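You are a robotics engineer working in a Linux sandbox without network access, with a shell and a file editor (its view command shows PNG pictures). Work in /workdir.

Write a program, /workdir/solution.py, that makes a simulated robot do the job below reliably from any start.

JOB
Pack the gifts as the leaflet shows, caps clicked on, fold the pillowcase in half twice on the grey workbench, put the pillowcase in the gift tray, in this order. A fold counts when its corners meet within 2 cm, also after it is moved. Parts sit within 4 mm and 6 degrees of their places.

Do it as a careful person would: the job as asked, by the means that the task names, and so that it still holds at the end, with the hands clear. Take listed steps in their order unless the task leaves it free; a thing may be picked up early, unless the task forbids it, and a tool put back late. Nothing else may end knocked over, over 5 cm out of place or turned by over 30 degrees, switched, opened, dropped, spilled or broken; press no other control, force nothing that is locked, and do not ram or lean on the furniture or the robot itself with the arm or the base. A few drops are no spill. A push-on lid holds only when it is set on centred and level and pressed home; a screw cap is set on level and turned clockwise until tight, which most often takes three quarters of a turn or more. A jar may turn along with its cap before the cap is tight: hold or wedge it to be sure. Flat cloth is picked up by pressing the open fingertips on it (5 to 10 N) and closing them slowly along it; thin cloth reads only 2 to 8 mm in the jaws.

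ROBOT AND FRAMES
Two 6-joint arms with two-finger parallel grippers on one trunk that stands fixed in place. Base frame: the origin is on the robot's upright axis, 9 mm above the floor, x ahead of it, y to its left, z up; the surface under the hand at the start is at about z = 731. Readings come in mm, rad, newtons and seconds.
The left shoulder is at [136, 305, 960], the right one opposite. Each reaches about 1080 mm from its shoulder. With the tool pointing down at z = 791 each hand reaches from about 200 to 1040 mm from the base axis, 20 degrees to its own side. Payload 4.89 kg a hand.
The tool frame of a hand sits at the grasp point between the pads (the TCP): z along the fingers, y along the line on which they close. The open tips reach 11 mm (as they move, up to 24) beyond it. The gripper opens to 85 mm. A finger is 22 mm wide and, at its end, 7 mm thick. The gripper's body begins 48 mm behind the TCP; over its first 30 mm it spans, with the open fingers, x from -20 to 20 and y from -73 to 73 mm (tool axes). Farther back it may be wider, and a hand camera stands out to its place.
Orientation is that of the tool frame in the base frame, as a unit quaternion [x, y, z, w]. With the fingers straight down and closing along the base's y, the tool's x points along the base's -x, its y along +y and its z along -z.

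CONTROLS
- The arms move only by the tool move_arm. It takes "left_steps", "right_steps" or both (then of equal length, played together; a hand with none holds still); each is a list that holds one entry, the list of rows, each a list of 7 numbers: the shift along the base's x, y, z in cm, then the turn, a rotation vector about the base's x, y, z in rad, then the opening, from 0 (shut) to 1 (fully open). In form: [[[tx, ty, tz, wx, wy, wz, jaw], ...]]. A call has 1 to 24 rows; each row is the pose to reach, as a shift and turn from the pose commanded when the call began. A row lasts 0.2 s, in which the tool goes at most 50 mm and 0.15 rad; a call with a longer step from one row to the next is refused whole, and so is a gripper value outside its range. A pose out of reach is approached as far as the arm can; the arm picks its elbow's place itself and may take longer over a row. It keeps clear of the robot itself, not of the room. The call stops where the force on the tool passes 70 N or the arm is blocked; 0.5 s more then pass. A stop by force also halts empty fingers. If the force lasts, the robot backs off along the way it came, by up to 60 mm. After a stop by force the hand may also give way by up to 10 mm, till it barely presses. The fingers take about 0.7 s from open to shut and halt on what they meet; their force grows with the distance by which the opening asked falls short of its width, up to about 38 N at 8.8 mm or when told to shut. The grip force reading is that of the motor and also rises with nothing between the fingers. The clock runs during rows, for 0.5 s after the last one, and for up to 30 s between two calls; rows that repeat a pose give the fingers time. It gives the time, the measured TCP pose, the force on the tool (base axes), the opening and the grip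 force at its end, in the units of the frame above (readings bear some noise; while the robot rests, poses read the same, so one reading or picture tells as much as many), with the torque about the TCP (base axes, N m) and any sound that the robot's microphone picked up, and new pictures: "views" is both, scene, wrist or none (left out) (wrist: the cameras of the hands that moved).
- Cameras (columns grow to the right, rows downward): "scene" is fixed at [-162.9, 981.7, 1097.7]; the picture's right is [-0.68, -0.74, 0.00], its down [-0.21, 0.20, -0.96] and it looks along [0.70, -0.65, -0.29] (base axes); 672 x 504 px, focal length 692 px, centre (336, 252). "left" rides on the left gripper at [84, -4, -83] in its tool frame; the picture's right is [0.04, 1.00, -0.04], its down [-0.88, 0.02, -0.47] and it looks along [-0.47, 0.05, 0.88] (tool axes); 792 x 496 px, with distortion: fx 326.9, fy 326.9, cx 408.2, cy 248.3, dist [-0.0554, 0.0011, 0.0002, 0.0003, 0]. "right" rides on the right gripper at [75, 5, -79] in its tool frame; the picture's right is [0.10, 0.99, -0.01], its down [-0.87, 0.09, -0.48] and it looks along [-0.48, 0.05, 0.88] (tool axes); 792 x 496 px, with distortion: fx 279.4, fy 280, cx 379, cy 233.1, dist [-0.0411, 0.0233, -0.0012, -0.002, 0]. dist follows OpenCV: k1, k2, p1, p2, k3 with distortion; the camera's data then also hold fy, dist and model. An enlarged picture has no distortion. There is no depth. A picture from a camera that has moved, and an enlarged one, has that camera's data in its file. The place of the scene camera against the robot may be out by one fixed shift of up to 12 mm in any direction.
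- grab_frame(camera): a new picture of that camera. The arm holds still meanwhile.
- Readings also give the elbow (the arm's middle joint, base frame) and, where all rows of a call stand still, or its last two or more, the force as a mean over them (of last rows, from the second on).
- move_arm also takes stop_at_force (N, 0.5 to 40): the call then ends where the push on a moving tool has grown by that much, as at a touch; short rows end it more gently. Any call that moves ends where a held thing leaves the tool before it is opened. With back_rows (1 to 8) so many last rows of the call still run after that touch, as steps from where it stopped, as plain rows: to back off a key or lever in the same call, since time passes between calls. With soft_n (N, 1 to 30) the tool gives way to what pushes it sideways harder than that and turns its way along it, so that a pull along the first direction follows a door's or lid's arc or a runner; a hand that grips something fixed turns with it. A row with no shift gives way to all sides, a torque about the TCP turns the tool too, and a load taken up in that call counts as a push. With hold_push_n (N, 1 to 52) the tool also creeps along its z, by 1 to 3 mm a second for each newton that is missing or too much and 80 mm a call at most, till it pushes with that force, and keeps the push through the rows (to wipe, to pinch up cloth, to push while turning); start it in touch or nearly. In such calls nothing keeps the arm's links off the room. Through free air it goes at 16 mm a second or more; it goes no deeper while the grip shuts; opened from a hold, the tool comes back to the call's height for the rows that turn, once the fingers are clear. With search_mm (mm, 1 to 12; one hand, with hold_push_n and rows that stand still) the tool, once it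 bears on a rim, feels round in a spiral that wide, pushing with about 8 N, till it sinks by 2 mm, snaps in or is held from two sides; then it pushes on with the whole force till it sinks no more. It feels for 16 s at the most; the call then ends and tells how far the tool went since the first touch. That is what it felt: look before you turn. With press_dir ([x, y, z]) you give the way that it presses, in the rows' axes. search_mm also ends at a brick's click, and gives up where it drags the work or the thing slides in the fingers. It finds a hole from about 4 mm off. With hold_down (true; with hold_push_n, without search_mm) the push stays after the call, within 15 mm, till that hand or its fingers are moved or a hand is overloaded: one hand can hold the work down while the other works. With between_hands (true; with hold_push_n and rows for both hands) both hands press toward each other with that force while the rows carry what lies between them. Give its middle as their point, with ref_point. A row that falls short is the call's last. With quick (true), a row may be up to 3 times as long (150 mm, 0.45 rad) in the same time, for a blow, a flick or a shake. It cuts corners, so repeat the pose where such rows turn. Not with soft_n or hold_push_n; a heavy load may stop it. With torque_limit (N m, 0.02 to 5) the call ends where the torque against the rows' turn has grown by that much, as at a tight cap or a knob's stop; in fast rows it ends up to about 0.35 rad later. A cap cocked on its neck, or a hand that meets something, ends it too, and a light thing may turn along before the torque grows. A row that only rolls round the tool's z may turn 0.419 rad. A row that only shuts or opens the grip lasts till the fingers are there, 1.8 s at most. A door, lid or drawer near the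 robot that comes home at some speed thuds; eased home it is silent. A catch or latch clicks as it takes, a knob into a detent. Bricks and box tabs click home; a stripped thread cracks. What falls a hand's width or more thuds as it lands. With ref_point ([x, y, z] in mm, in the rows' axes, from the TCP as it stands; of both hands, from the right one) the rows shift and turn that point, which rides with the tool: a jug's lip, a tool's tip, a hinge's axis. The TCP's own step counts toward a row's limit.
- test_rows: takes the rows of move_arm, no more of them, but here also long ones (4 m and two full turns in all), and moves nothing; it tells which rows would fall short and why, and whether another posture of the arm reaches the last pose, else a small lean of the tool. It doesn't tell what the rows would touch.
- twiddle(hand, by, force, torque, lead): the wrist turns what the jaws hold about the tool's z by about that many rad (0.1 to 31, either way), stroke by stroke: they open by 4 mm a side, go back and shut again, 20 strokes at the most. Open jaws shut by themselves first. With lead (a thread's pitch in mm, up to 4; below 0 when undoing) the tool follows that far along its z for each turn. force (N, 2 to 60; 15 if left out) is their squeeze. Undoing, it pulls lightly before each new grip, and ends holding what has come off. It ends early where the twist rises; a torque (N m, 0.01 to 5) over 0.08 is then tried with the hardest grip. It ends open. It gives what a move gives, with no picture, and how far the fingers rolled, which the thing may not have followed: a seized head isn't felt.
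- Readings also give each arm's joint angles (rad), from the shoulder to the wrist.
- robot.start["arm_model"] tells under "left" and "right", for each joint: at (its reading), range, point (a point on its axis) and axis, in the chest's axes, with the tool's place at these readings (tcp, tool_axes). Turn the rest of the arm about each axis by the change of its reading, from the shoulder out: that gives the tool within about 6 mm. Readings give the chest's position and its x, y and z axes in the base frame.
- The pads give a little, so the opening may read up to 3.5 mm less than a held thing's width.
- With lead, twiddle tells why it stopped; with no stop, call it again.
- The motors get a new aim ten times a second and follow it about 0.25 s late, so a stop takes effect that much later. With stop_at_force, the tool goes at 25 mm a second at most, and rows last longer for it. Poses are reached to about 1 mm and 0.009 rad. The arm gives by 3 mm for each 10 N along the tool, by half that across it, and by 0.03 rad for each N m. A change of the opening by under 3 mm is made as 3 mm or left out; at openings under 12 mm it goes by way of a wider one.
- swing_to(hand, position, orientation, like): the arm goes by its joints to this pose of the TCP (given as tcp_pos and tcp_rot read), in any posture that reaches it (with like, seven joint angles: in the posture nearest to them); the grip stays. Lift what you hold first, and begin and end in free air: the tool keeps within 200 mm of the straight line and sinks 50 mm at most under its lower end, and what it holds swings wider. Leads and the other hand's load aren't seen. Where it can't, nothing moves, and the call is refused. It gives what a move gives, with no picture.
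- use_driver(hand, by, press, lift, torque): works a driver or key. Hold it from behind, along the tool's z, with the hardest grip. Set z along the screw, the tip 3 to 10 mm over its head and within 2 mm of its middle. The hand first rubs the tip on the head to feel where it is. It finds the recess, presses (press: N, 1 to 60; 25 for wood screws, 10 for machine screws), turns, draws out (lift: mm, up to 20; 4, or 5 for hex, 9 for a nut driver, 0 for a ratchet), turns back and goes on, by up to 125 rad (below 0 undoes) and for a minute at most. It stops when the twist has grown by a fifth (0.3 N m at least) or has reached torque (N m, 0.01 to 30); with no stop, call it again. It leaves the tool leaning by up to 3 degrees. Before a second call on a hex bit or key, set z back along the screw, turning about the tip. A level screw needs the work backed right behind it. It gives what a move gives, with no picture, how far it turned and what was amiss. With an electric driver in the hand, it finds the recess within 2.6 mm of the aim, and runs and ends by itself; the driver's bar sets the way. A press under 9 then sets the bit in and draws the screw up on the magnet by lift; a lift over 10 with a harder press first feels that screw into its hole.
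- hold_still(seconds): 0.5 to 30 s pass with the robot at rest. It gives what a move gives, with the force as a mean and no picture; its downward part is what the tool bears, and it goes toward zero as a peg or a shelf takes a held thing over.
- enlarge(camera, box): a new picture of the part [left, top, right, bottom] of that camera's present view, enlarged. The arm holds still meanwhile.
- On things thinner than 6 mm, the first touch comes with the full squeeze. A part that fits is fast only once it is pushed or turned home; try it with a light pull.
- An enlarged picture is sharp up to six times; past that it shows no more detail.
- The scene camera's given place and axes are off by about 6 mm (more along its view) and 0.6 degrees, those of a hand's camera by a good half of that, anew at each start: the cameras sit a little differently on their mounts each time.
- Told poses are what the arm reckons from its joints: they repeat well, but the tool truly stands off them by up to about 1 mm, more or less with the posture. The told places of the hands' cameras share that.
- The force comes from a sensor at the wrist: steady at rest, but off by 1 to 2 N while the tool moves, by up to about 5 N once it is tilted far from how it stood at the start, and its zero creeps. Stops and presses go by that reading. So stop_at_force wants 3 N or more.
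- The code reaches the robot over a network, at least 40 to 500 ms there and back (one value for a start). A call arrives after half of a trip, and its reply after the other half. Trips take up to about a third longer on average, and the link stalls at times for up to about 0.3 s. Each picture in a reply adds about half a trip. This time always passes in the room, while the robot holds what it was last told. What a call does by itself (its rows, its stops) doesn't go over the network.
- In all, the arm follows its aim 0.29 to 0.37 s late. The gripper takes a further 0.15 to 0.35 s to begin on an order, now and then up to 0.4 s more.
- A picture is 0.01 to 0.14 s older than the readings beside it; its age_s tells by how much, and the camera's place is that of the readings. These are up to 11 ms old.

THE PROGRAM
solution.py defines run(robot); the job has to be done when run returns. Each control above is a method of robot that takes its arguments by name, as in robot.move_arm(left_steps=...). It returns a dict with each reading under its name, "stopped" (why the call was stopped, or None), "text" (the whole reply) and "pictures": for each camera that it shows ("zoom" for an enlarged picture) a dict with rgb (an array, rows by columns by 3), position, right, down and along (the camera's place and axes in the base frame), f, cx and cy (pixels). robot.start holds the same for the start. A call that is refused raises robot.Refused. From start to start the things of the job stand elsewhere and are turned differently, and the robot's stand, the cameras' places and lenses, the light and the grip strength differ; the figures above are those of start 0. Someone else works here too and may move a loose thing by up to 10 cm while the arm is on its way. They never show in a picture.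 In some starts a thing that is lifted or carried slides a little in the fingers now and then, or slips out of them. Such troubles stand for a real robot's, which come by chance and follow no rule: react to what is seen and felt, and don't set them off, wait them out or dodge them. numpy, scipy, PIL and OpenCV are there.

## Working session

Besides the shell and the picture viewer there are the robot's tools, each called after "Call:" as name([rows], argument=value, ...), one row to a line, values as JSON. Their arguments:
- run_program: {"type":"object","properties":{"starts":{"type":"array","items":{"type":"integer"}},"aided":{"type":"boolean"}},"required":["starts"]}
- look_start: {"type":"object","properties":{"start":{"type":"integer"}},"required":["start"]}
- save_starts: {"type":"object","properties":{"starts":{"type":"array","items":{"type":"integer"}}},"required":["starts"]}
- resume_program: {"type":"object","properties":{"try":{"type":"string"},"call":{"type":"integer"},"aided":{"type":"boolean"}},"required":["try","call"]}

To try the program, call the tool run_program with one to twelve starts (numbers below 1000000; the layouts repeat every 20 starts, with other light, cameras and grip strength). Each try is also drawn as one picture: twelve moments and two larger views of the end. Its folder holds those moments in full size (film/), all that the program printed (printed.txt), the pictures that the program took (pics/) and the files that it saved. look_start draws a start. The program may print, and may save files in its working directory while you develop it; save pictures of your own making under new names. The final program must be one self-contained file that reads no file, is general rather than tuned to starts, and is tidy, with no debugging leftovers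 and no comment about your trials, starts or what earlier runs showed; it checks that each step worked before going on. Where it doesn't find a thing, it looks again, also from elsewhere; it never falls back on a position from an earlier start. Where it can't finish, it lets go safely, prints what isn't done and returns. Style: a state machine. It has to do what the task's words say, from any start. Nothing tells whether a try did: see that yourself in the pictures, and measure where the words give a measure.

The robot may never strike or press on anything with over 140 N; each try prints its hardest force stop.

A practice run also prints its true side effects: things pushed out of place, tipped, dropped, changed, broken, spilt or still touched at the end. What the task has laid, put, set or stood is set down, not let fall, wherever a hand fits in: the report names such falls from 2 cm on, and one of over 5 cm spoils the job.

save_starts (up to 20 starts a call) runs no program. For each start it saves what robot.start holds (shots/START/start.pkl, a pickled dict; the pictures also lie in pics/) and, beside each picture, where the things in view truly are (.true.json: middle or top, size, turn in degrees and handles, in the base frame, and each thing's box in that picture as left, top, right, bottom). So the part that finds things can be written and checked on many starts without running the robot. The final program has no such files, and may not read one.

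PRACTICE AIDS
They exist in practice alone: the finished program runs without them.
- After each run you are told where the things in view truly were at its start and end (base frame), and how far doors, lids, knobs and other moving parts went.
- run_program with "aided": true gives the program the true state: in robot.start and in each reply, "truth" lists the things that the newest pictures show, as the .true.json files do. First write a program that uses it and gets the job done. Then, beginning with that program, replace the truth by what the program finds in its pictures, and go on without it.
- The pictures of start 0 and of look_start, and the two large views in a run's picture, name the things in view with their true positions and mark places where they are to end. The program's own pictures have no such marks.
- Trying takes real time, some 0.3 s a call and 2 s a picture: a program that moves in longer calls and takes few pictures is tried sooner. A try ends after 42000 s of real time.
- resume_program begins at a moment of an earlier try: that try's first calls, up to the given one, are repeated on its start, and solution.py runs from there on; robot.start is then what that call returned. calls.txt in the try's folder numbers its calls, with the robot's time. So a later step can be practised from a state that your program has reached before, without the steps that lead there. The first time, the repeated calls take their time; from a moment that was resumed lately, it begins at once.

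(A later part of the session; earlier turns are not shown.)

```bash
cd /workdir; cat src/e_cloth.py src/g_job.py
```

```text
# ---------------------------------------------------------------- two-handed moves for the pillowcase

# A line of shut fingertips; the wrists `tilt` the way it faces. Where the arms' reach calls for it,
# the left wrist may also `lean` outwards, and the right one may tilt less by `ease`.
Frame = namedtuple("Frame", "point angle jaw tilt lean ease", defaults=(0.0,) * 4)
LOOK_HEIGHT = 170.0
OVERHANG = 27.0                 # how far a hem is slid over the bench's edge to be taken by its faces
FLAP = 31.0                     # how far beyond the fingertips such a hem comes to lie when it is let go


class Pinch(namedtuple("Pinch", "left right splay", defaults=(0.0,))):
    """Both hands side by side: how far aside on a line each of them is, and how far their wrists lean apart."""

    def poses(self, point, angle, jaw=0.0, tilt=0.0, lean=0.0, ease=0.0):
        """The hands' poses with the jaws closing across the line and the cameras on the outside."""
        def pose(offset, other, tilt, lean):
            rot = Rotation.from_rotvec(along * tilt) * pointing_down(angle - np.sign(offset - other) * np.pi / 2, self.splay)
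            return Step(point + along * offset - rot.apply(UP * TIP), rot * Rotation.from_euler("y", -lean), jaw)

        along = heading(angle + np.pi / 2)
        return {"left": pose(self.left, self.right, tilt, lean), "right": pose(self.right, self.left, tilt - ease, 0.0)}

    def paths(self, frames):
        return by_hand([self.poses(*frame) for frame in frames])


def by_hand(poses):
    return {hand: [pose[hand] for pose in poses] for hand in HANDS}


def glide(start, end, count):
    """Evenly spaced frames from one to another, both included."""
    end = end._replace(angle=start.angle + wrap(end.angle - start.angle))
    return [Frame(*(a + (b - a) * share for a, b in zip(start, end))) for share in np.linspace(0, 1, count + 1)]


def letting_go(frame, way):
    """Opens the jaws at the first of these (ahead, up) shifts from a frame, and draws them off the cloth along the others."""
    return [frame._replace(point=frame.point + heading(frame.angle) * ahead + UP * up, jaw=28.0) for ahead, up in way[:1] * 2 + way]


class Move:
    """A two-handed move. `frames` are those that try the arms' reach most; `bed` is the room that the cloth needs."""

    bed = None

    def checkpoints(self):
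        return (self.pinch.poses(*frame) for frame in self.frames())

    def way_out(self):
        """How the cloth is left on the bench if the move has to be broken off."""
        return [self.laying()[-1], *self.leaving()]


class Halving(Move, namedtuple("Halving", "pinch start end hang_tilt tilt")):
    """The flat cloth is pinched up along its middle, lifted till both halves hang together, and laid down again."""

    HANG, RUN = CLOTH_LENGTH / 2, 250.0

    @property
    def outcome(self):
        return Sheet.ideal(self.end.at(17 - Sheet.SIZES[1][0] / 2), self.end.angle, 1)

    bed = outcome

    def hover(self, height, jaw=FULL_OPEN):
        return Frame(self.start.at(up=height), self.start.angle, jaw)

    def lifting(self):
        return glide(self.hover(self.HANG, 0.0), self.laying(1)[0], 4)

    def laying(self, count=16):
        """Lowers the cloth on a slant, so that it trails flat behind the hands."""
        end = self.end
        return glide(Frame(end.at(-self.RUN, 0, self.HANG), end.angle, 0.0, self.hang_tilt), Frame(end.at(up=13), end.angle, 0.0, self.tilt), count)

    def leaving(self):
        return letting_go(self.laying(1)[-1], [(0, 5), (8, 8), (17, 12), (25, 15), (25, 55), (0, 115)])

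    def frames(self):
        return [*self.leaving()[-3:], *self.laying(2)[1:], *self.lifting()[::2], self.hover(LOOK_HEIGHT)]


class Slide(Move, namedtuple("Slide", "start end folds")):
    """Shut fingertips press the cloth on the bench and slide it, till its hem has come from one line to another."""

    FEET = {1: ((-58, 25), (-80, 165)), 2: ((-58, 35), (-165, 112))}        # where the hands press, seen from the hem

    @property
    def bed(self):
        return Sheet.behind(self.end, self.folds)

    def poses(self, share, height):
        """The cloth is mostly turned before it reaches the edge."""
        feet = np.array(self.FEET[self.folds])
        start, end = (line.at(*feet.mean(0)) for line in (self.start, self.end))
        turn = wrap(self.end.angle - self.start.angle) * min(share / 0.75, 1)
        pivot = Line(start + (end - start) * share ** 1.5, self.start.angle + turn)
        left, right = (pivot.at(*foot, height) for foot in feet - feet.mean(0))
        return Pinch(0, level_distance(left, right), 0.12).poses(*line_through(left, right))

    def checkpoints(self):
        return (self.poses(share, height) for share, height in ((0, LOOK_HEIGHT), (0, 0), (0.5, 0), (1, 0), (1, 100)))


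class HemGrip(Move, namedtuple("HemGrip", "edge folds tilt")):
    """Takes the hem that hangs over the bench's edge: one finger of each hand dives under it and lifts it."""

    OPENING = 74.0

    @property
    def pinch(self):
        return Pinch(16, 178 if self.folds == 1 else 139)

    @property
    def hem(self):
        return self.edge.moved(OVERHANG)

    @property
    def bed(self):
        return Sheet.behind(self.hem, self.folds)

    def frame(self, ahead, up, jaw=OPENING, steeper=0.0):
        """Puts the tip of the lower finger there."""
        tilt, half, short = self.tilt - steeper, max(jaw, 3) / 2, TIP - tip_reach(max(jaw, 3))
        sin, cos = np.sin(tilt), np.cos(tilt)
        return Frame(self.edge.at(ahead - half * cos - short * sin, 0, up + half * sin - short * cos), self.edge.angle, jaw, tilt)

    def diving(self):
        steeper = min(0.1, self.tilt - 0.55)
        return [self.frame(OVERHANG + beyond, up, steeper=steeper) for beyond, up in ((12, 40), (12, 0), (8, -23), (0, -27))] + [self.frame(10, -26)]

    def rising(self):
        return [self.frame(12, -15), self.frame(9, -4), self.frame(1, 4)]

    def closing(self):
        return [self.frame(1, 4, jaw) for jaw in (*np.linspace(self.OPENING, 10, 7)[1:], 0.0, 0.0)]

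    def way_out(self):
        return [self.frame(12, 4), *self.diving()[1::-1]]

    def frames(self):
        return [self.closing()[-1], *self.diving()[::2], Frame(self.edge.at(-5, 0, 100), self.edge.angle, 0.0, self.tilt - 0.1)]


class Doubling(Move, namedtuple("Doubling", "grip tilt far_end")):
    """The held hem is raised, which draws the strip nearer, and then laid over on to the strip's far end."""

    @classmethod
    def planned(cls, grip, tilt):
        """Till it has been seen, the far end is taken to lie rather too near than too far."""
        return cls(grip, tilt, grip.edge.moved(-204, -5))

    @property
    def pinch(self):
        return self.grip.pinch

    @property
    def outcome(self):
        return Sheet.behind(self.far_end.moved(turn=-np.pi / 2), 2)

    def lifting(self):
        """The way down is no steeper than the cloth can trail, or it would be laid too long."""
        edge, tilt, goal = self.grip.edge, self.grip.tilt, self.far_end.moved(FLAP)
        way = [(edge.at(0, 0, 40), 0), (edge.at(-5, 0, 130), 0.15), (goal.at(95, 0, 130), 0.45), (goal.at(62, 0, 95), 0.7),
               (goal.at(31, 0, 55), 0.9), (goal.at(12, 0, 31), 1), (goal.at(0, 0, 21), 1)]
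        return [Frame(point, edge.angle, 0.0, tilt + (self.tilt - tilt) * share) for point, share in way]

    def over(self, height):
        return Frame(self.far_end.at(FLAP, 0, height), self.far_end.angle, 0.0, self.tilt)

    def laying(self):
        return [self.over(height) for height in (18, 15, 12)]

    def leaving(self):
        return letting_go(self.over(19), [(0, 0), (-8, 2), (-16, 5), (-25, 9), (0, 56)])

    def frames(self):
        return [*self._replace(far_end=self.far_end.moved(-20)).leaving()[-2:], *self.lifting()[2:5]]


class Haul(Move, namedtuple("Haul", "grip end run hang_tilt tilt lean ease")):
    """The folded cloth is lifted by its hem, with all corners in one hand, and laid down in the tray."""

    HANG = CLOTH_LENGTH / 2 - 20

    @property
    def pinch(self):
        return self.grip.pinch

    @property
    def outcome(self):
        return Sheet.behind(self.end.moved(FLAP), 2)

    def hanging(self, ahead, up):
        return Frame(self.end.at(ahead - self.run, 0, self.HANG + up), self.end.angle, 0.0, self.hang_tilt, self.lean, self.ease)

    def lifting(self):
        edge, clear = self.grip.edge, TRAY_HEIGHT + 12
        peeling = [Frame(edge.at(ahead, 0, up), edge.angle, 0.0, self.grip.tilt)
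                   for ahead, up in ((-5, 30), (-30, 110), (-75, 190), (-105, self.HANG + clear))]
        return [*peeling, self.hanging(55, clear)]

    def laying(self, count=14):
        """The way down begins shallow, to sweep the cloth's end backwards."""
        down = Frame(self.end.at(up=12), self.end.angle, 0.0, self.tilt, self.lean / 3, self.ease)
        return [self.hanging(25, 12), self.hanging(0, 0), *glide(self.hanging(25, -18), down, count)]

    def leaving(self):
        return letting_go(self.laying(1)[-1], [(0, 4), (3, 11), (6, 20), (6, 33), (3, 58)])

    def way_out(self):
        back = Haul(self.grip, self.grip.edge.moved(-60), self.HANG, 0.5, 0.3, 0.0, 0.0)
        return [back.lifting()[-1], *back.laying(), *back.leaving()]

    def frames(self):
        return [*self.laying(1)[1::2], self.lifting()[-1], *self.leaving()[2::2]]


class ClothPlanner(Planner):
    """Chooses where the pillowcase is laid and how far the wrists lean, so that both arms can do the work."""

    ENOUGH = 20.0

    def __init__(self, rig, bench, tray, parts, edge):
        super().__init__(rig, bench, tray, parts)
        self.tray, self.edge = tray, edge

    def margins(self, moves):
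        for move in moves:
            if move.bed:
                yield -move.bed.inside(self.around.low).max()
            for poses in move.checkpoints():
                yield self.rig.margin(poses)
                yield from (2 * self.around.gap(pose) for pose in poses.values())

    def best(self, options):
        """Of (cost, moves) options, the first move of the one whose least margin is best for its cost."""
        best, best_score = None, -np.inf
        for cost, moves in sorted(options, key=lambda option: option[0]):
            least, floor = self.ENOUGH, max(best_score + cost, 0)
            for margin in self.margins(moves):
                if (least := min(least, margin)) <= floor:
                    break
            else:
                best, best_score = moves[0], least - cost
        if best is None:
            raise Trouble("the arms cannot reach where the pillowcase has to go")
        return best

    def hem_grip(self, near, folds, hem=None):
        """Where on the bench's edge to take a cloth that lies near a point; if its hem is known, it has to slide there."""
        middle = self.edge.offsets(near)[1] - Sheet.SIZES[folds][0] / 2
        options = []
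        for aside, tilt in itertools.product(range(-240, 241, 15), (0.7, 0.6)):
            grip = HemGrip(self.edge.moved(0, middle + aside), folds, tilt)
            moves = [grip] + [Doubling.planned(grip, -0.4)] * (folds == 1) + [Slide(hem, grip.hem, folds)] * (hem is not None)
            options.append((abs(aside) / 20 + (0.7 - tilt) * 100, moves))
        return self.best(options)

    def halving(self, sheet):
        """The strip is turned in the air as far as the arms allow towards the way that it has to lie for the second fold."""
        span = sheet.size[1] / 2 - 22
        berth = self.hem_grip(sheet.centre, 1).edge.moved(0, CLOTH_LENGTH / 4)
        return self.best(((90 - turn) / 2 + (inward - 186) / 10 + abs(aside) / 30 + abs(0.5 - hang_tilt) * 20 + (0.5 - tilt) * 10,
                          [Halving(Pinch(-span, span), Line(sheet.centre, sheet.angle + np.pi),
                                   berth.moved(-inward, aside, np.radians(turn)).moved(CLOTH_LENGTH / 4), hang_tilt, tilt)])
                         for turn, inward, aside, hang_tilt, tilt
                         in itertools.product((90, 80, 70, 60, 50), (186, 206), (0, -35, 35, -70, 70), (0.5, 0.7, 0.2), (0.5, 0.3)))

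    def doubling(self, grip):
        return self.best(((0.6 + tilt) * 50, [Doubling.planned(grip, tilt)]) for tilt in (-0.6, -0.5, -0.4, -0.3, -0.2))

    def haul(self, grip):
        """The cloth is drawn taut from the gifts to as near the front wall as the hands can come."""
        tray, front = self.tray, TRAY_WALL - TRAY_LENGTH / 2
        wall, room = Line(tray.point(front, 0, TRAY_FLOOR), tray.angle + np.pi), (INSERT_FRONT - front) * tray.scale - 6
        return self.best(((short - 44) / 3 + (hang_tilt - 0.5) * 10 + abs(tilt - 0.2) * 20 + lean * 25 + ease * 10,
                          [Haul(grip, wall.moved(-short, -CLOTH_WIDTH / 4), min(room - short, 195), hang_tilt, tilt, lean, ease)])
                         for short, hang_tilt, tilt, lean, ease
                         in itertools.product((44, 50, 56), (0.5, 0.65, 0.8, 0.95), (0.1, 0.2, 0.3), np.arange(6) * 0.15, np.arange(5) * 0.15))


class Job(Packing):
    """The states that fold the pillowcase and lay it in the tray, and the loop that runs all states."""

    MOST_VISITS = 12            # to one state, for one thing

    def __init__(self, robot):
        super().__init__(robot)
        self.edge = None            # the bench's front edge
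        self.sheet = None           # the pillowcase as it was last seen or laid
        self.grip = None            # where and how its hem is to be taken
        self.move = None            # the move for which it is in the fingers
        self.intended = None        # the shape that the latest move was to give it
        self.folds_checked = 0

    def cloth_planner(self):
        return ClothPlanner(self.rig, self.bench, self.tray, self.others(None), self.edge)

    def hover(self, poses):
        """Takes both hands to these poses and gives their pictures, the left one first."""
        self.rig.travel(poses, min(pose.pos[2] for pose in poses.values()))
        return [self.eyes.look(hand) for hand in HANDS]

    def rest(self):
        self.rig.travel({hand: self.planner().rest(hand) for hand in HANDS}, self.level + CRUISE)

    def holding(self):
        return [hand for hand in HANDS if self.rig.aim[hand].jaw == 0 and self.rig.opening(hand) > 1]

    def check_hold(self):
        if len(self.holding()) < 2:
            raise Trouble("the pillowcase is not in both hands")

    def follow(self, frames, **options):
        """Plays frames of the present move. Layers that slide over each other are felt as a slip, so the jaws have the last word."""
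        self.rig.play(self.move.pinch.paths(frames), on_slip=self.check_hold, **options)

    def lift(self, move):
        """Lifts the held cloth and takes it to where the laying begins."""
        self.move, self.intended = move, move.outcome
        self.follow(move.lifting(), stride=22)
        self.check_hold()

    def lay(self):
        """Lays the hanging cloth down and lets go of it."""
        move = self.move
        self.follow(move.laying()[:-3], stride=25)
        self.follow(move.laying()[-3:], stride=8, stop_at_force=9)
        self.follow(move.leaving())
        self.sheet, self.move = move.outcome, None

    def find_cloth(self):
        """Looks over the whole bench for its edge and for the pillowcase, and goes on according to the folds."""
        views = self.look_over_bench()
        self.bench = Bench(views, self.bench.chart)
        self.edge = self.bench.front_edge(views)
        flat = [Sheet.ideal(self.edge.point, angle, 0) for angle in np.radians([-45, 45])]
        self.sheet, _ = fit_sheet(views, spot_sheet(views, self.bench.chart, filter(None, [*flat, self.sheet, self.intended]), 45))
        self.rest()
        if self.tray.outside(self.sheet.centre) < 0:
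            return State.CHECK_TRAY
        return State.SLIDE_TO_EDGE if self.sheet.folds else State.FOLD_ONCE

    def gather(self, move, opening=48.0):
        """Presses the open fingertips on the cloth and closes them along it; tells whether both hands have a pleat."""
        rig = self.rig
        rig.play(move.pinch.paths([move.hover(height + tip_reach(opening) - TIP, opening) for height in (60, 60, 12)]), stride=25)
        rig.play({hand: [rig.aim[hand]] * 5 + [rig.aim[hand]._replace(jaw=0.0)] for hand in HANDS}, hold_push_n=8)
        rig.shift(HANDS, UP * 7)
        if len(self.holding()) == 2:
            return True
        rig.shift(HANDS, UP * 5, opening)
        return False

    def fold_once(self):
        """Measures the cloth from above, makes sure from close by that it is still there, and halves it."""
        planner = self.cloth_planner()
        move = planner.halving(self.sheet)
        self.sheet = find_sheet(self.hover(move.pinch.poses(*move.hover(LOOK_HEIGHT + 35))), self.sheet)
        move = planner.halving(self.sheet)
        seen, support = fit_sheet(self.hover(move.pinch.poses(*move.hover(80))), self.sheet)
        if support < 0.3 or level_distance(seen.centre, self.sheet.centre) > 15:
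            raise Trouble("the pillowcase has been moved")
        if not any(self.gather(move._replace(start=move.start.moved(shift))) for shift in (0.0, -1.5, 1.5)):
            raise Trouble("the fingers do not raise a pleat")
        self.lift(move)
        self.lay()
        return State.SLIDE_TO_EDGE

    def slide_to_edge(self):
        """Checks the latest fold, and slides the cloth till its hem hangs over the bench's edge."""
        rig, folds = self.rig, self.sheet.folds
        views = self.hover(Slide(self.sheet.hem, self.sheet.hem, folds).poses(0, LOOK_HEIGHT))
        found, self.folds_checked = find_sheet(views, self.sheet), folds
        if folds < 2 or level_distance(found.centre, self.sheet.centre) > 18:
            self.sheet = found      # four layers have a ragged outline, which tells their turn less well than the folding did
        hem = find_corner(views[0], self.sheet.hem)
        self.grip = self.cloth_planner().hem_grip(self.sheet.centre, folds, hem)
        rig.play(by_hand([Slide(hem, hem, folds).poses(0, height) for height in (LOOK_HEIGHT, 55)]))
        slide = Slide(find_corner(self.eyes.look("left"), hem), self.grip.hem, folds)
        if level_distance(slide.start.point, hem.point) > 12:
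            raise Trouble("the pillowcase has been moved")
        rig.play(by_hand([slide.poses(0, height) for height in (45, 10)]), stride=12)
        rig.play({hand: [rig.aim[hand]] * 8 for hand in HANDS}, hold_push_n=3.5)
        paths = by_hand([slide.poses(share, 0) for share in np.linspace(0, 1, CALL_ROWS)])
        rig.play({hand: [step._replace(pos=at_height(step.pos, rig.aim[hand].pos[2])) for step in paths[hand]] for hand in HANDS}, hold_push_n=3.5)
        self.sheet, self.intended = slide.bed, None
        rig.shift(HANDS, UP * 70, stride=25)
        return State.TAKE_HEM

    def take_hem(self):
        """Makes sure that the hem hangs over the edge as far as it should, and takes it by its faces."""
        rig, grip = self.rig, self.grip
        rig.travel(grip.pinch.poses(*grip.diving()[0]), self.level + 90)
        ahead, aside, _ = grip.hem.offsets(find_corner(self.eyes.look("left"), grip.hem).point)
        if max(abs(ahead), abs(aside)) > 9:
            raise Trouble("the hem does not hang over the edge as it should")
        self.move = grip
        self.follow(grip.diving()[1:], stride=10)
        if any(np.linalg.norm(rig.measured(hand).pos - pose.pos) > 5 for hand, pose in grip.pinch.poses(*grip.diving()[-1]).items()):
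            raise Trouble("the fingers do not get under the hem")
        self.follow(grip.rising(), stride=5)
        self.follow(grip.closing())
        self.check_hold()
        return State.FOLD_TWICE if grip.folds == 1 else State.LAY_IN_TRAY

    def see_far_end(self, guess):
        """The far end of the strip under the hands, from its loose corners to its crease."""
        corners = guess.moved(turn=-np.pi / 2), guess.moved(0, Sheet.SIZES[1][0], np.pi)
        left, right = (find_corner(self.eyes.closeup(hand, corner.point, 60), corner).point for hand, corner in zip(HANDS, corners))
        return line_through(left, right)

    def fold_twice(self):
        """Lays the held end of the strip on the other one, which may creep away a little as the crease rolls along."""
        self.lift(self.cloth_planner().doubling(self.grip))
        for _ in range(4):
            before = self.move.far_end
            self.move = self.move._replace(far_end=self.see_far_end(before))
            self.follow([self.move.over(21)], stride=6)
            if level_distance(self.move.far_end.point, before.point) < 3:
                break
        self.lay()
        return State.SLIDE_TO_EDGE

    def lay_in_tray(self):
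        """Carries the cloth over the tray, makes sure that this still stands there, and lays the cloth in."""
        self.lift(self.cloth_planner().haul(self.grip))
        views = [self.eyes.look(hand) for hand in HANDS]
        guesses = self.tray, spot_tray(views, Chart(self.tray.centre, 0, (700, 700), 4))._replace(scale=self.tray.scale)
        tray, support = max((fit_tray(views, guess, self.others(None), STANDING_TRAY) for guess in guesses), key=lambda fit: fit[1])
        if support < 0.18 or level_distance(tray.centre, self.tray.centre) > 10:
            self.tray_in_doubt = True
            raise Trouble("the tray is not where it was")
        self.lay()
        return State.CHECK_TRAY

    def check_tray(self):
        """Sees whether the pillowcase lies folded within the walls of the tray."""
        views, _ = self.look_round(self.sheet.centre, distance=330)
        self.sheet = find_sheet(views or self.look_over_bench(), self.sheet, [self.tray, *self.others(None)], magenta)
        if self.sheet.folds < 2 or self.tray.outside(self.sheet.corners).max() > 12:
            raise Trouble("the pillowcase does not lie folded within the tray's walls")
        return State.WITHDRAW

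    def let_go(self):
        """Breaks off a move with the cloth; whatever is held is set down before the jaws open."""
        rig, move, self.move = self.rig, self.move, None
        if move and (move is self.grip or self.holding()):
            rig.play(move.pinch.paths(move.way_out()), stride=12, on_slip=self.holding, stop_at_force=12)
        elif hands := self.holding():
            rig.shift(hands, UP * (self.level + TIP - min(rig.aim[hand].pos[2] for hand in hands)), stride=4, stop_at_force=5)
        if hands := self.holding():
            rig.shift(hands, UP * 2, max(map(rig.opening, hands)) + 20)

    def recover_cloth(self):
        self.let_go()
        self.rest()
        return State.FIND_TRAY if self.tray_in_doubt else State.FIND_CLOTH

    def give_up(self):
        undone = [f"pack the {kind.name}" for kind in GIFTS + CAPS if kind not in self.packed]
        undone += ["fold the pillowcase in half", "fold it in half again", "lay it neatly in the gift tray"][self.folds_checked:]
        print("Not done: " + "; ".join(undone) + ".")
        self.let_go()
        return State.WITHDRAW

    def withdraw(self):
        if self.tray:
            self.rest()
        return State.END

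    def work(self):
        state, visits = State.SURVEY, Counter()
        while state is not State.END:
            visits[state, self.kind] += 1
            if visits[state, self.kind] > self.MOST_VISITS:
                state = State.GIVE_UP
            try:
                state = getattr(self, state.name.lower())()
            except Trouble as trouble:
                print(f"{state.name}: {trouble}")
                recovery = State.RECOVER_CLOTH if len(self.packed) == len(GIFTS + CAPS) else State.RECOVER_PART
                state = {State.GIVE_UP: State.WITHDRAW, State.WITHDRAW: State.END}.get(state, recovery)


def run(robot):
    Job(robot).work()
```

```bash
cd /workdir; cat src/c_find.py
```

```text
# ---------------------------------------------------------------- finding the tray and the gifts

def ramp(values, low, high):
    return np.clip((values - low) / (high - low), 0, 1)


def blue(r, g, b):
    return ramp(np.minimum(b - g, 1.5 * (g - r)), 0.04, 0.14)


def bluish(r, g, b):
    return b - r


def purple(r, g, b):
    return ramp(np.minimum(b - 0.3 * g - 0.7 * r, 2 * (r - g)), 0.1, 0.22)


def green(r, g, b):
    return ramp(np.minimum(g - r, g - b), 0.04, 0.14)


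def brown(r, g, b):
    return ramp(np.minimum(r - g - 0.15, g - b + 0.05), 0.13, 0.26)


def yellow(r, g, b):
    return ramp(np.minimum(g - b - 1.6 * (r - g), g - b + 2 * (r - g)), 0.05, 0.25)


def grey(r, g, b):
    """Where the picture is blown out, it may be grey or not."""
    return ramp(np.hypot(r - g, b - g), 0.13, 0.07) * np.where(g > np.log(245), 0.45, 1).astype(np.float32)


def pale(r, g, b):
    return b


def wooden(r, g, b):
    return ramp(np.minimum(g - b, 2 * (r - g) + 0.1), 0.06, 0.16)


def white(r, g, b):
    least = np.minimum(np.minimum(r, g), b)
    return ramp(least - ndimage.uniform_filter(least, 75), 0.0, 0.25) * ramp(np.hypot(r - g, b - g), 0.25, 0.12)


# A profile lists (radius, height) from the foot up, for a set of scale 1.
# `bright` tells at which height the colour shows best, for the part standing and lying.
Kind = namedtuple("Kind", "name profile colour bright")
OIL = Kind("lavender oil bottle", ((15.5, 0), (15.6, 25), (15.6, 46.5), (15.5, 53), (9.3, 59.7), (9.2, 80)), brown, (53, 12))
JAR = Kind("sleep balm jar", ((24.5, 0), (24.5, 20), (24.5, 33.7), (24.3, 36), (20.5, 36.1), (19.6, 44.8)), green, (36, 12))
MIST = Kind("pillow mist bottle", ((18.5, 0), (18.6, 27), (18.6, 57), (18.5, 72), (9.3, 82), (9.2, 90), (6.5, 90.2), (6.3, 104)),
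            purple, (68, 68))
LID = Kind("balm lid", ((24.5, 0), (24.5, 15.4)), yellow, (13, 8))
CAP = Kind("white spray cap", ((12.5, 0), (12.5, 27.2)), white, (27, 14))
GIFTS, CAPS = (OIL, JAR, MIST), (LID, CAP)

TRAY_LENGTH, TRAY_WIDTH, TRAY_HEIGHT, TRAY_WALL, TRAY_FLOOR = 335.0, 223.0, 40.0, 4.4, 4.2
INSERT_FRONT, INSERT_TOP, HOLE_ROW, HOLE_PITCH, HOLE_PLAY = 85.0, 23.0, 126.0, 71.6, 0.9
BOARD = 8.0


def mosaic(views, chart, colour):
    """The mean over the pictures of how much each point of a chart has this colour."""
    samples = [view.coarse.sample(chart.points(), view.coarse.layer(colour)) for view in views]
    return (sum(value * seen for value, seen in samples) / (sum(seen for _, seen in samples) + 0.5)).astype(np.float32)


def largest_patch(mask):
    labels, count = ndimage.label(mask)
    return labels == 1 + np.argmax(np.bincount(labels.ravel(), minlength=2)[1:])


def island(mask, sea, size):
    """The patch of a mask that is best surrounded by another one; patches of less than `size` cells count less."""
    labels, count = ndimage.label(mask)
    return max((labels == label for label in range(1, count + 1)), default=mask,
               key=lambda patch: min(patch.sum(), size) * sea[ndimage.binary_dilation(patch, iterations=8) & ~patch].mean())


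def near_border(points, cell):
    """The straight border of a patch of grid points on the robot's side, as a line that faces the robot."""
    def steepest_rise(angle):
        rise = np.convolve(np.bincount(np.maximum(points @ heading(angle) / cell, 0).astype(int)), [1, 1, 1, 0, -1, -1, -1], "same")
        return rise.max(), angle, (rise.argmax() + 0.5) * cell

    _, angle, distance = max(map(steepest_rise, np.radians(np.arange(-40, 40, 0.5))))
    return Line(at_height(heading(angle) * distance, points[0, 2]), angle + np.pi)


class Bench:
    """The workbench as the pictures show it: its extent, its bare places and the wooden board on it."""

    def __init__(self, views, chart):
        self.chart = chart
        bare = largest_patch(ndimage.binary_opening(mosaic(views, chart, grey) > 0.6, iterations=2))
        if not bare.any():
            raise Trouble("the workbench is not in sight")
        self.front = near_border(chart.points()[bare], chart.cell)
        behind = self.front.offsets(chart.points())[0] < 0
        self.hull = cv2.convexHull(np.argwhere(bare & behind)[:, ::-1].astype(np.float32))
        self.room = (ndimage.distance_transform_edt(bare & behind) * chart.cell).astype(np.float32)
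        wood = ndimage.binary_opening((mosaic(views, chart.raised(BOARD), wooden) > 0.5) & behind, iterations=4)
        self.board = chart.raised(BOARD).points()[island(wood, bare, (155 / chart.cell) ** 2)]

    def inside(self, point):
        """How far a point lies within the bench's edges."""
        return cv2.pointPolygonTest(self.hull, self.chart.cells(point).tolist(), True) * self.chart.cell

    def bare_round(self, points):
        return lookup(self.room, self.chart.cells(points))

    def front_edge(self, views):
        """Just where the edge on the robot's side runs."""
        def ends(shifts):
            return self.front.at(shifts[0], -450), self.front.at(shifts[1], 450)

        shifts, support = fit_edges(views, lambda v, eye: stretch(*ends(v), 60), np.zeros(2), (12, 8, 5, 4), colour=pale, slack=2.0)
        if support < 0.45:
            raise Trouble("the front edge of the workbench cannot be made out")
        return line_through(*ends(shifts))


def ring(centre, radius, first, second, count):
    """Points and tangents of a circle in the plane of two unit vectors."""
    angles = (np.arange(count)[:, None] + 0.5) * 2 * np.pi / count
    return centre + radius * (np.cos(angles) * first + np.sin(angles) * second), np.cos(angles) * second - np.sin(angles) * first


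def stretch(start, end, count):
    """Points and tangents of a straight edge."""
    return start + (np.arange(count)[:, None] + 0.5) / count * (end - start), np.tile(unit(end - start), (count, 1))


def joined(edges):
    return tuple(np.concatenate(column) for column in zip(*edges))


class Tray(namedtuple("Tray", "centre angle scale")):
    """The gift tray; its centre is at the level of the workbench, and its holes lie towards `angle`."""

    def point(self, along, left, up):
        return self.centre + self.scale * (heading(self.angle) * along + heading(self.angle + np.pi / 2) * left + UP * up)

    def corners(self, up=TRAY_HEIGHT):
        return np.array([self.point(a * TRAY_LENGTH / 2, b * TRAY_WIDTH / 2, up) for a, b in ((1, 1), (-1, 1), (-1, -1), (1, -1))])

    def outside(self, points):
        """How far points lie outside the walls, seen from above; below zero within them."""
        return np.maximum(abs((points - self.centre) @ heading(self.angle)) - self.scale * TRAY_LENGTH / 2,
                          abs((points - self.centre) @ heading(self.angle + np.pi / 2)) - self.scale * TRAY_WIDTH / 2)

    def rim(self, count=16):
        corners = self.corners()
        return joined(stretch(corners[k - 1], corners[k], count) for k in range(4))

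    def outline(self):
        """The rim and the feet of the inner walls, all with the blue to their left."""
        near, side = TRAY_WALL - TRAY_LENGTH / 2, TRAY_WIDTH / 2 - TRAY_WALL
        feet = [[self.point(a, b, TRAY_FLOOR) for a, b in ((60, side), (near, side), (near, -side), (60, -side))],
                [self.point(a, b, INSERT_TOP) for a, b in ((INSERT_FRONT, -side), (-near, -side), (-near, side), (INSERT_FRONT, side))]]
        return joined([self.rim()] + [stretch(end, start, 10) for line in feet for start, end in zip(line, line[1:])])

    def hole(self, slot, kind):
        """The mouth of a hole (slot -1, 0 or 1) that suits this gift, as a part without height."""
        radius = kind.profile[0][0] + HOLE_PLAY
        return Part(kind._replace(profile=((radius, 0), (radius, 0.01))), self.scale, self.point(HOLE_ROW, slot * HOLE_PITCH, INSERT_TOP), UP)

    def covers(self, point):
        return self.outside(point) < 0 and (point - self.centre) @ heading(self.angle) > INSERT_FRONT * self.scale

    def hides(self, eye, points):
        """Which points are sunk in the insert or lie behind a wall."""
        top, insert = self.corners()[0, 2], self.point(INSERT_FRONT, 0, INSERT_TOP - 1)
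        through = points + (eye - points) * np.maximum(top - points[:, 2:], 0) / (eye[2] - points[:, 2:])
        within = self.outside(points) < 0
        sunk = within & (points[:, 2] < insert[2]) & ((points - insert) @ heading(self.angle) > 0)
        return sunk | (within != (self.outside(through) < np.where(within, -TRAY_WALL, 0)))

    def shows(self, eye, points):
        """Which points of the outline are seen from within the walls."""
        top = self.corners()[0, 2]
        through = points + (eye - points) * (top + 1 - points[:, 2:]) / (eye[2] - points[:, 2:])
        return self.outside(through) < np.where(points[:, 2] > top - 1, 0, -TRAY_WALL - 1)


def spot_tray(views, chart):
    """The place on the chart that looks most like a blue frame of the tray's size."""
    blueness = mosaic(views, chart.raised(30), blue)
    around = Chart((0, 0, 0), chart.angle, (97 * chart.cell,) * 2, chart.cell).points()
    best = (-np.inf, None)
    for angle, scale in itertools.product(np.radians(np.arange(-90, 90, 4)), (0.92, 1.0, 1.08)):
        outside = Tray(np.zeros(3), angle, scale).outside(around)
        frame, floor = np.exp(-((outside + 3) / 12) ** 2), outside < -40
        match = cv2.filter2D(blueness, -1, frame / frame.sum() - floor / floor.sum(), borderType=cv2.BORDER_CONSTANT)
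        if match.max() > best[0]:
            best = (match.max(), Tray(chart.place(cv2.minMaxLoc(match)[3]), angle, scale))
    if best[0] < 0.08:
        raise Trouble("the gift tray is not in sight")
    return best[1]


def fit_tray(views, guess, parts=(), spread=10.0):
    """The tray fitted to its edges, and how well they bear it out."""
    def blue_frame(values):         # the blue bleeds a little over the tray's edges
        return tray(values + (0, 0, -1.2, 0, 1.0))

    def tray(values):
        return Tray(guess.centre + values[:3], guess.angle + values[3] / 150, guess.scale + values[4] / 150)

    values, support = fit_edges(views, lambda v, eye: blue_frame(v).outline(), np.zeros(5), (16, 12, 8, 5, 3, 2, 2), spread,
                                lambda v, eye, points: blue_frame(v).shows(eye, points) & in_sight(eye, points, parts), bluish)
    return tray(values), support


class Part(namedtuple("Part", "kind scale middle axis")):
    """A gift or a cap, with the middle of its axis and the direction from its foot to its top."""

    @property
    def profile(self):
        return np.array(self.kind.profile) * self.scale

    @property
    def radius(self):
        return self.kind.profile[0][0] * self.scale

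    @property
    def height(self):
        return self.kind.profile[-1][1] * self.scale

    @property
    def tilt(self):
        return np.arccos(np.clip(self.axis[2], -1, 1))

    @property
    def standing(self):
        return self.tilt < np.pi / 4

    @property
    def bright(self):
        return self.at(self.kind.bright[0 if self.standing else 1] * self.scale)

    @property
    def lowest(self):
        return min(self.at(height)[2] - radius * np.sin(self.tilt) for radius, height in self.profile)

    @property
    def highest(self):
        return max(self.at(height)[2] + radius * np.sin(self.tilt) for radius, height in self.profile)

    def at(self, height):
        return self.middle + self.axis * (height - self.height / 2)

    def resting(self, point, axis=UP):
        """The same part with its middle over this point and its lowest edge at that level."""
        part = self._replace(middle=np.array(point, float), axis=axis)
        return part._replace(middle=part.middle + UP * (point[2] - part.lowest))

    def moved(self, start, end):
        """The same part, carried along by a hand from one pose to another."""
        turn = end.rot * start.rot.inv()
        return self._replace(middle=end.pos + turn.apply(self.middle - start.pos), axis=turn.apply(self.axis))

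    def across(self):
        first = unit(np.cross(self.axis, (0.6, 0.8, 0.0) if abs(self.axis[2]) > 0.7 else UP))
        return np.array([first, np.cross(self.axis, first)])

    def surface(self):
        heights = np.r_[self.profile[:, 1], np.arange(8, self.height, 12)]
        return np.concatenate([ring(self.at(height), radius, *self.across(), 14)[0]
                               for height, radius in zip(heights, np.interp(heights, *self.profile.T[::-1]))])

    def outline(self, eye):
        toward = eye - self.middle
        toward -= self.axis * (toward @ self.axis)
        first = unit(toward)
        second = np.cross(self.axis, first)
        edges = [ring(self.at(height), radius, first, second, 8 + int(radius / self.scale)) for radius, height in self.profile]
        for (radius, low), (next_radius, high) in zip(self.profile, self.profile[1:]):
            if abs(radius - next_radius) < 1:
                facing = min(radius / np.linalg.norm(toward), 1.0)
                for side in (-1, 1):
                    out = radius * (facing * first + side * np.sqrt(1 - facing ** 2) * second)
                    edges.append(stretch(self.at(low) + out, self.at(high) + out, 1 + int((high - low) / 5)))
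        return joined(edges)

    def covers(self, point):
        """Whether the part stands or lies over this point."""
        return min(level_distance(point, self.at(height)) for height in np.linspace(0, self.height, 6)) < self.radius + 4

    def hides(self, eye, points):
        rays = eye - points
        rays /= np.linalg.norm(rays, axis=1, keepdims=True)
        nearest = np.maximum(((self.middle - points) * rays).sum(1) - self.height / 2 - self.radius, 0)
        steps = nearest[:, None] + np.linspace(1, np.sqrt(self.height + 2 * self.radius), 18) ** 2
        along = points[:, None] + steps[..., None] * rays[:, None] - self.at(0)
        heights = along @ self.axis
        radii = np.interp(heights, self.profile[:, 1], self.profile[:, 0], left=0, right=0) - 0.2
        return (np.sqrt(np.maximum((along ** 2).sum(-1) - heights ** 2, 0)) < radii).any(1)


def in_sight(eye, points, parts):
    return ~np.any([part.hides(eye, points) for part in parts], axis=0)


def fit_part(views, guess, others, reaches=(4, 3, 2, 1.5), spread=(10, 10, 10, 10, 10)):
    """A part fitted to its edges, and how well they bear it out; `spread` limits three shifts and two leans."""
    leans = guess.across() / 25

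    def part(values):
        return guess._replace(middle=guess.middle + values[:3], axis=unit(guess.axis + values[3:] @ leans))

    values, support = fit_edges(views, lambda v, eye: part(v).outline(eye), np.zeros(5), reaches, np.array(spread),
                                lambda v, eye, points: in_sight(eye, points, [part(v), *others]))
    return part(values), support


def slide_part(views, guess, others, shifts):
    """Tries a part at all these shifts; gives how well the best one lies on edges, and the part there."""
    total, count = 0.0, 20
    for view in (view.coarse for view in views):
        points, tangents = guess.outline(view.position)
        used = in_sight(view.position, points, [guess, *others]) & view.sample(points)[1]
        pixels, normals, _ = edge_normals(view, points[used], tangents[used])
        doubled = np.stack([normals[:, 0] ** 2 - normals[:, 1] ** 2, 2 * normals[:, 0] * normals[:, 1]], -1)
        moves = view.project(guess.middle + shifts) - view.project(guess.middle)
        total = total + (lookup(view.edge_field, pixels + moves[:, None]) * doubled).sum((1, 2))
        count += used.sum()
    return np.max(total) / count, guess._replace(middle=guess.middle + shifts[np.argmax(total)])


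def confirm_part(views, part, others):
    """Fits a part that can only have been shifted a little along the bench."""
    _, guess = slide_part(views, part, others, Chart((0, 0, 0), 0, (20, 20), 0.8).points().reshape(-1, 3))
    return fit_part(views, guess, others, (2, 1.5, 1.5), (3, 3, 0.1, 0.1, 0.1))


def fit_held(view, guess, pose):
    """Fits a part that can only have slid and swung between the pads of a hand at this pose."""
    x, y, z = pose.rot.as_matrix().T

    def part(values):
        return guess._replace(middle=guess.middle + x * values[0] + z * values[1],
                              axis=Rotation.from_rotvec(y * values[2] / 25).apply(guess.axis))

    fits = [fit_edges([view], lambda v, eye: part(v).outline(eye), (0, slid, 0), (3, 2, 1.5, 1.5), (1.0, 3.0, 0.5),
                      lambda v, eye, points: in_sight(eye, points, [part(v)])) for slid in (0, 4, 8)]
    values, support = max(fits, key=lambda fit: fit[1] - 0.005 * np.linalg.norm(fit[0]))
    return part(values), support


def colour_share(views, part):
    """How much of its own colour a part shows, from 0 to 1."""
    points = part.middle + 0.85 * (part.surface() - part.middle)
    samples = [view.coarse.sample(points, view.coarse.layer(part.kind.colour)) for view in views]
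    shares = [np.quantile(values, 0.85) for values, seen in samples if seen.mean() > 0.7]
    return sum(shares) / (len(shares) + 0.1)


def spot_part(views, part, chart, bench, others, thorough=False):
    """Searches a chart of the workbench for a part, standing or lying; gives it and a score.

    It tries the part's outline where its colour shows, and in a thorough search everywhere.
    """
    def free(point):
        return bench.inside(point) > 0 and not any(other.covers(point) for other in others)

    def merit(found, support):
        resting = -6 < found.lowest - chart.centre[2] < BOARD + 7
        return support * (0.6 + 0.4 * colour_share(views, found)) * resting * free(found.middle)

    nearby = np.concatenate([Chart(UP * up, 0, (26, 26), 2).points().reshape(-1, 3) for up in (0, BOARD / 2, BOARD)])
    trials = []
    for axes in ([UP], [unit(UP + heading(angle) / 4) for angle in np.arange(8) * np.pi / 4], [-UP],
                 [heading(angle) for angle in np.arange(20) * np.pi / 10]):
        raised = chart.raised(part.resting((0, 0, BOARD / 2), axes[0]).bright[2])
        colour = mosaic(views, raised, part.kind.colour)
        size = 0.6 * part.radius / raised.cell
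        blobs = cv2.GaussianBlur(colour, (0, 0), size) - cv2.GaussianBlur(colour, (0, 0), 2.5 * size)
        peaks = np.argwhere((blobs == ndimage.maximum_filter(blobs, 9)) & (blobs > 0.02))
        spots = filter(free, raised.place(peaks[np.argsort(-blobs[tuple(peaks.T)]), ::-1]))
        for spot, axis in itertools.product(itertools.islice(spots, 5), axes):
            guess = part.resting(chart.centre, axis)
            trials.append(slide_part(views, guess, others, nearby + at_height(spot - guess.bright, 0)))
        for axis in axes if thorough else ():
            trials.append(slide_part(views, part.resting(chart.centre + UP * 3, axis), [], chart.points().reshape(-1, 3) - chart.centre))
    nudges = np.array(list(itertools.product(range(-2, 3), range(-2, 3), range(-4, 5))))
    trials = sorted((trial for trial in trials if free(trial[1].middle)), key=lambda trial: -trial[0])[:10]
    guesses = [slide_part(views, guess, others, nudges)[1] for _, guess in trials]
    fits = [fit_part(views, guess, others, reaches) for guess in guesses for reaches in ((4, 3, 2, 1.5), (1.5, 1.5, 1.5))]
    return max([(fit[0], merit(*fit)) for fit in fits] + [(None, 0.0)], key=lambda fit: fit[1])


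def right_way_up(views, cap):
    """Turns a cap's axis round where needed: its foot is the end that shows a sharp ring within its rim."""
    evidence = 0.0
    for view in views:
        facing = unit(view.position - cap.middle) @ cap.axis
        if abs(facing) > 0.35:
            part, _ = fit_part([view], cap, [], (1.5, 1.5), (1, 1, 1, 0.3, 0.3))
            rings = [ring(part.at(part.height * (facing > 0)), part.radius - inset, *part.across(), 36)[0]
                     for inset in np.arange(1.2, 5.5, 0.3)]
            light = np.log(lookup(view.smooth, view.project(rings)).mean(-1) + 12)
            steps = abs(light[4:] - light[:-4])
            evidence -= facing ** 3 * (min(np.quantile(steps.max(0) - steps.min(0), 0.6), 0.25) - 0.1)
    return cap if evidence > 0 else cap._replace(axis=-cap.axis)


def read_holes(views, tray):
    """Tells which hole suits which gift, and from the holes just where the tray stands and how large it is."""
    fits = {(slot, kind): fit_part(views, tray.hole(slot, kind), [], spread=(3, 3, 3, 0.01, 0.01)) for slot in (-1, 0, 1) for kind in GIFTS}
    order = max(itertools.permutations(GIFTS), key=lambda kinds: sum(fits[pair][1] for pair in zip((-1, 0, 1), kinds)))
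    holes, supports = zip(*(fits[pair] for pair in zip((-1, 0, 1), order)))
    if min(supports) < 0.45:
        raise Trouble("the holes of the tray are not in sight")
    row = holes[2].middle - holes[0].middle
    tray = Tray(np.zeros(3), bearing(row) - np.pi / 2, np.linalg.norm(row) / (2 * HOLE_PITCH))
    centre = np.mean([hole.middle for hole in holes], axis=0) - tray.point(HOLE_ROW, 0, INSERT_TOP)
    return tray._replace(centre=centre), dict(zip(order, (-1, 0, 1)))
```

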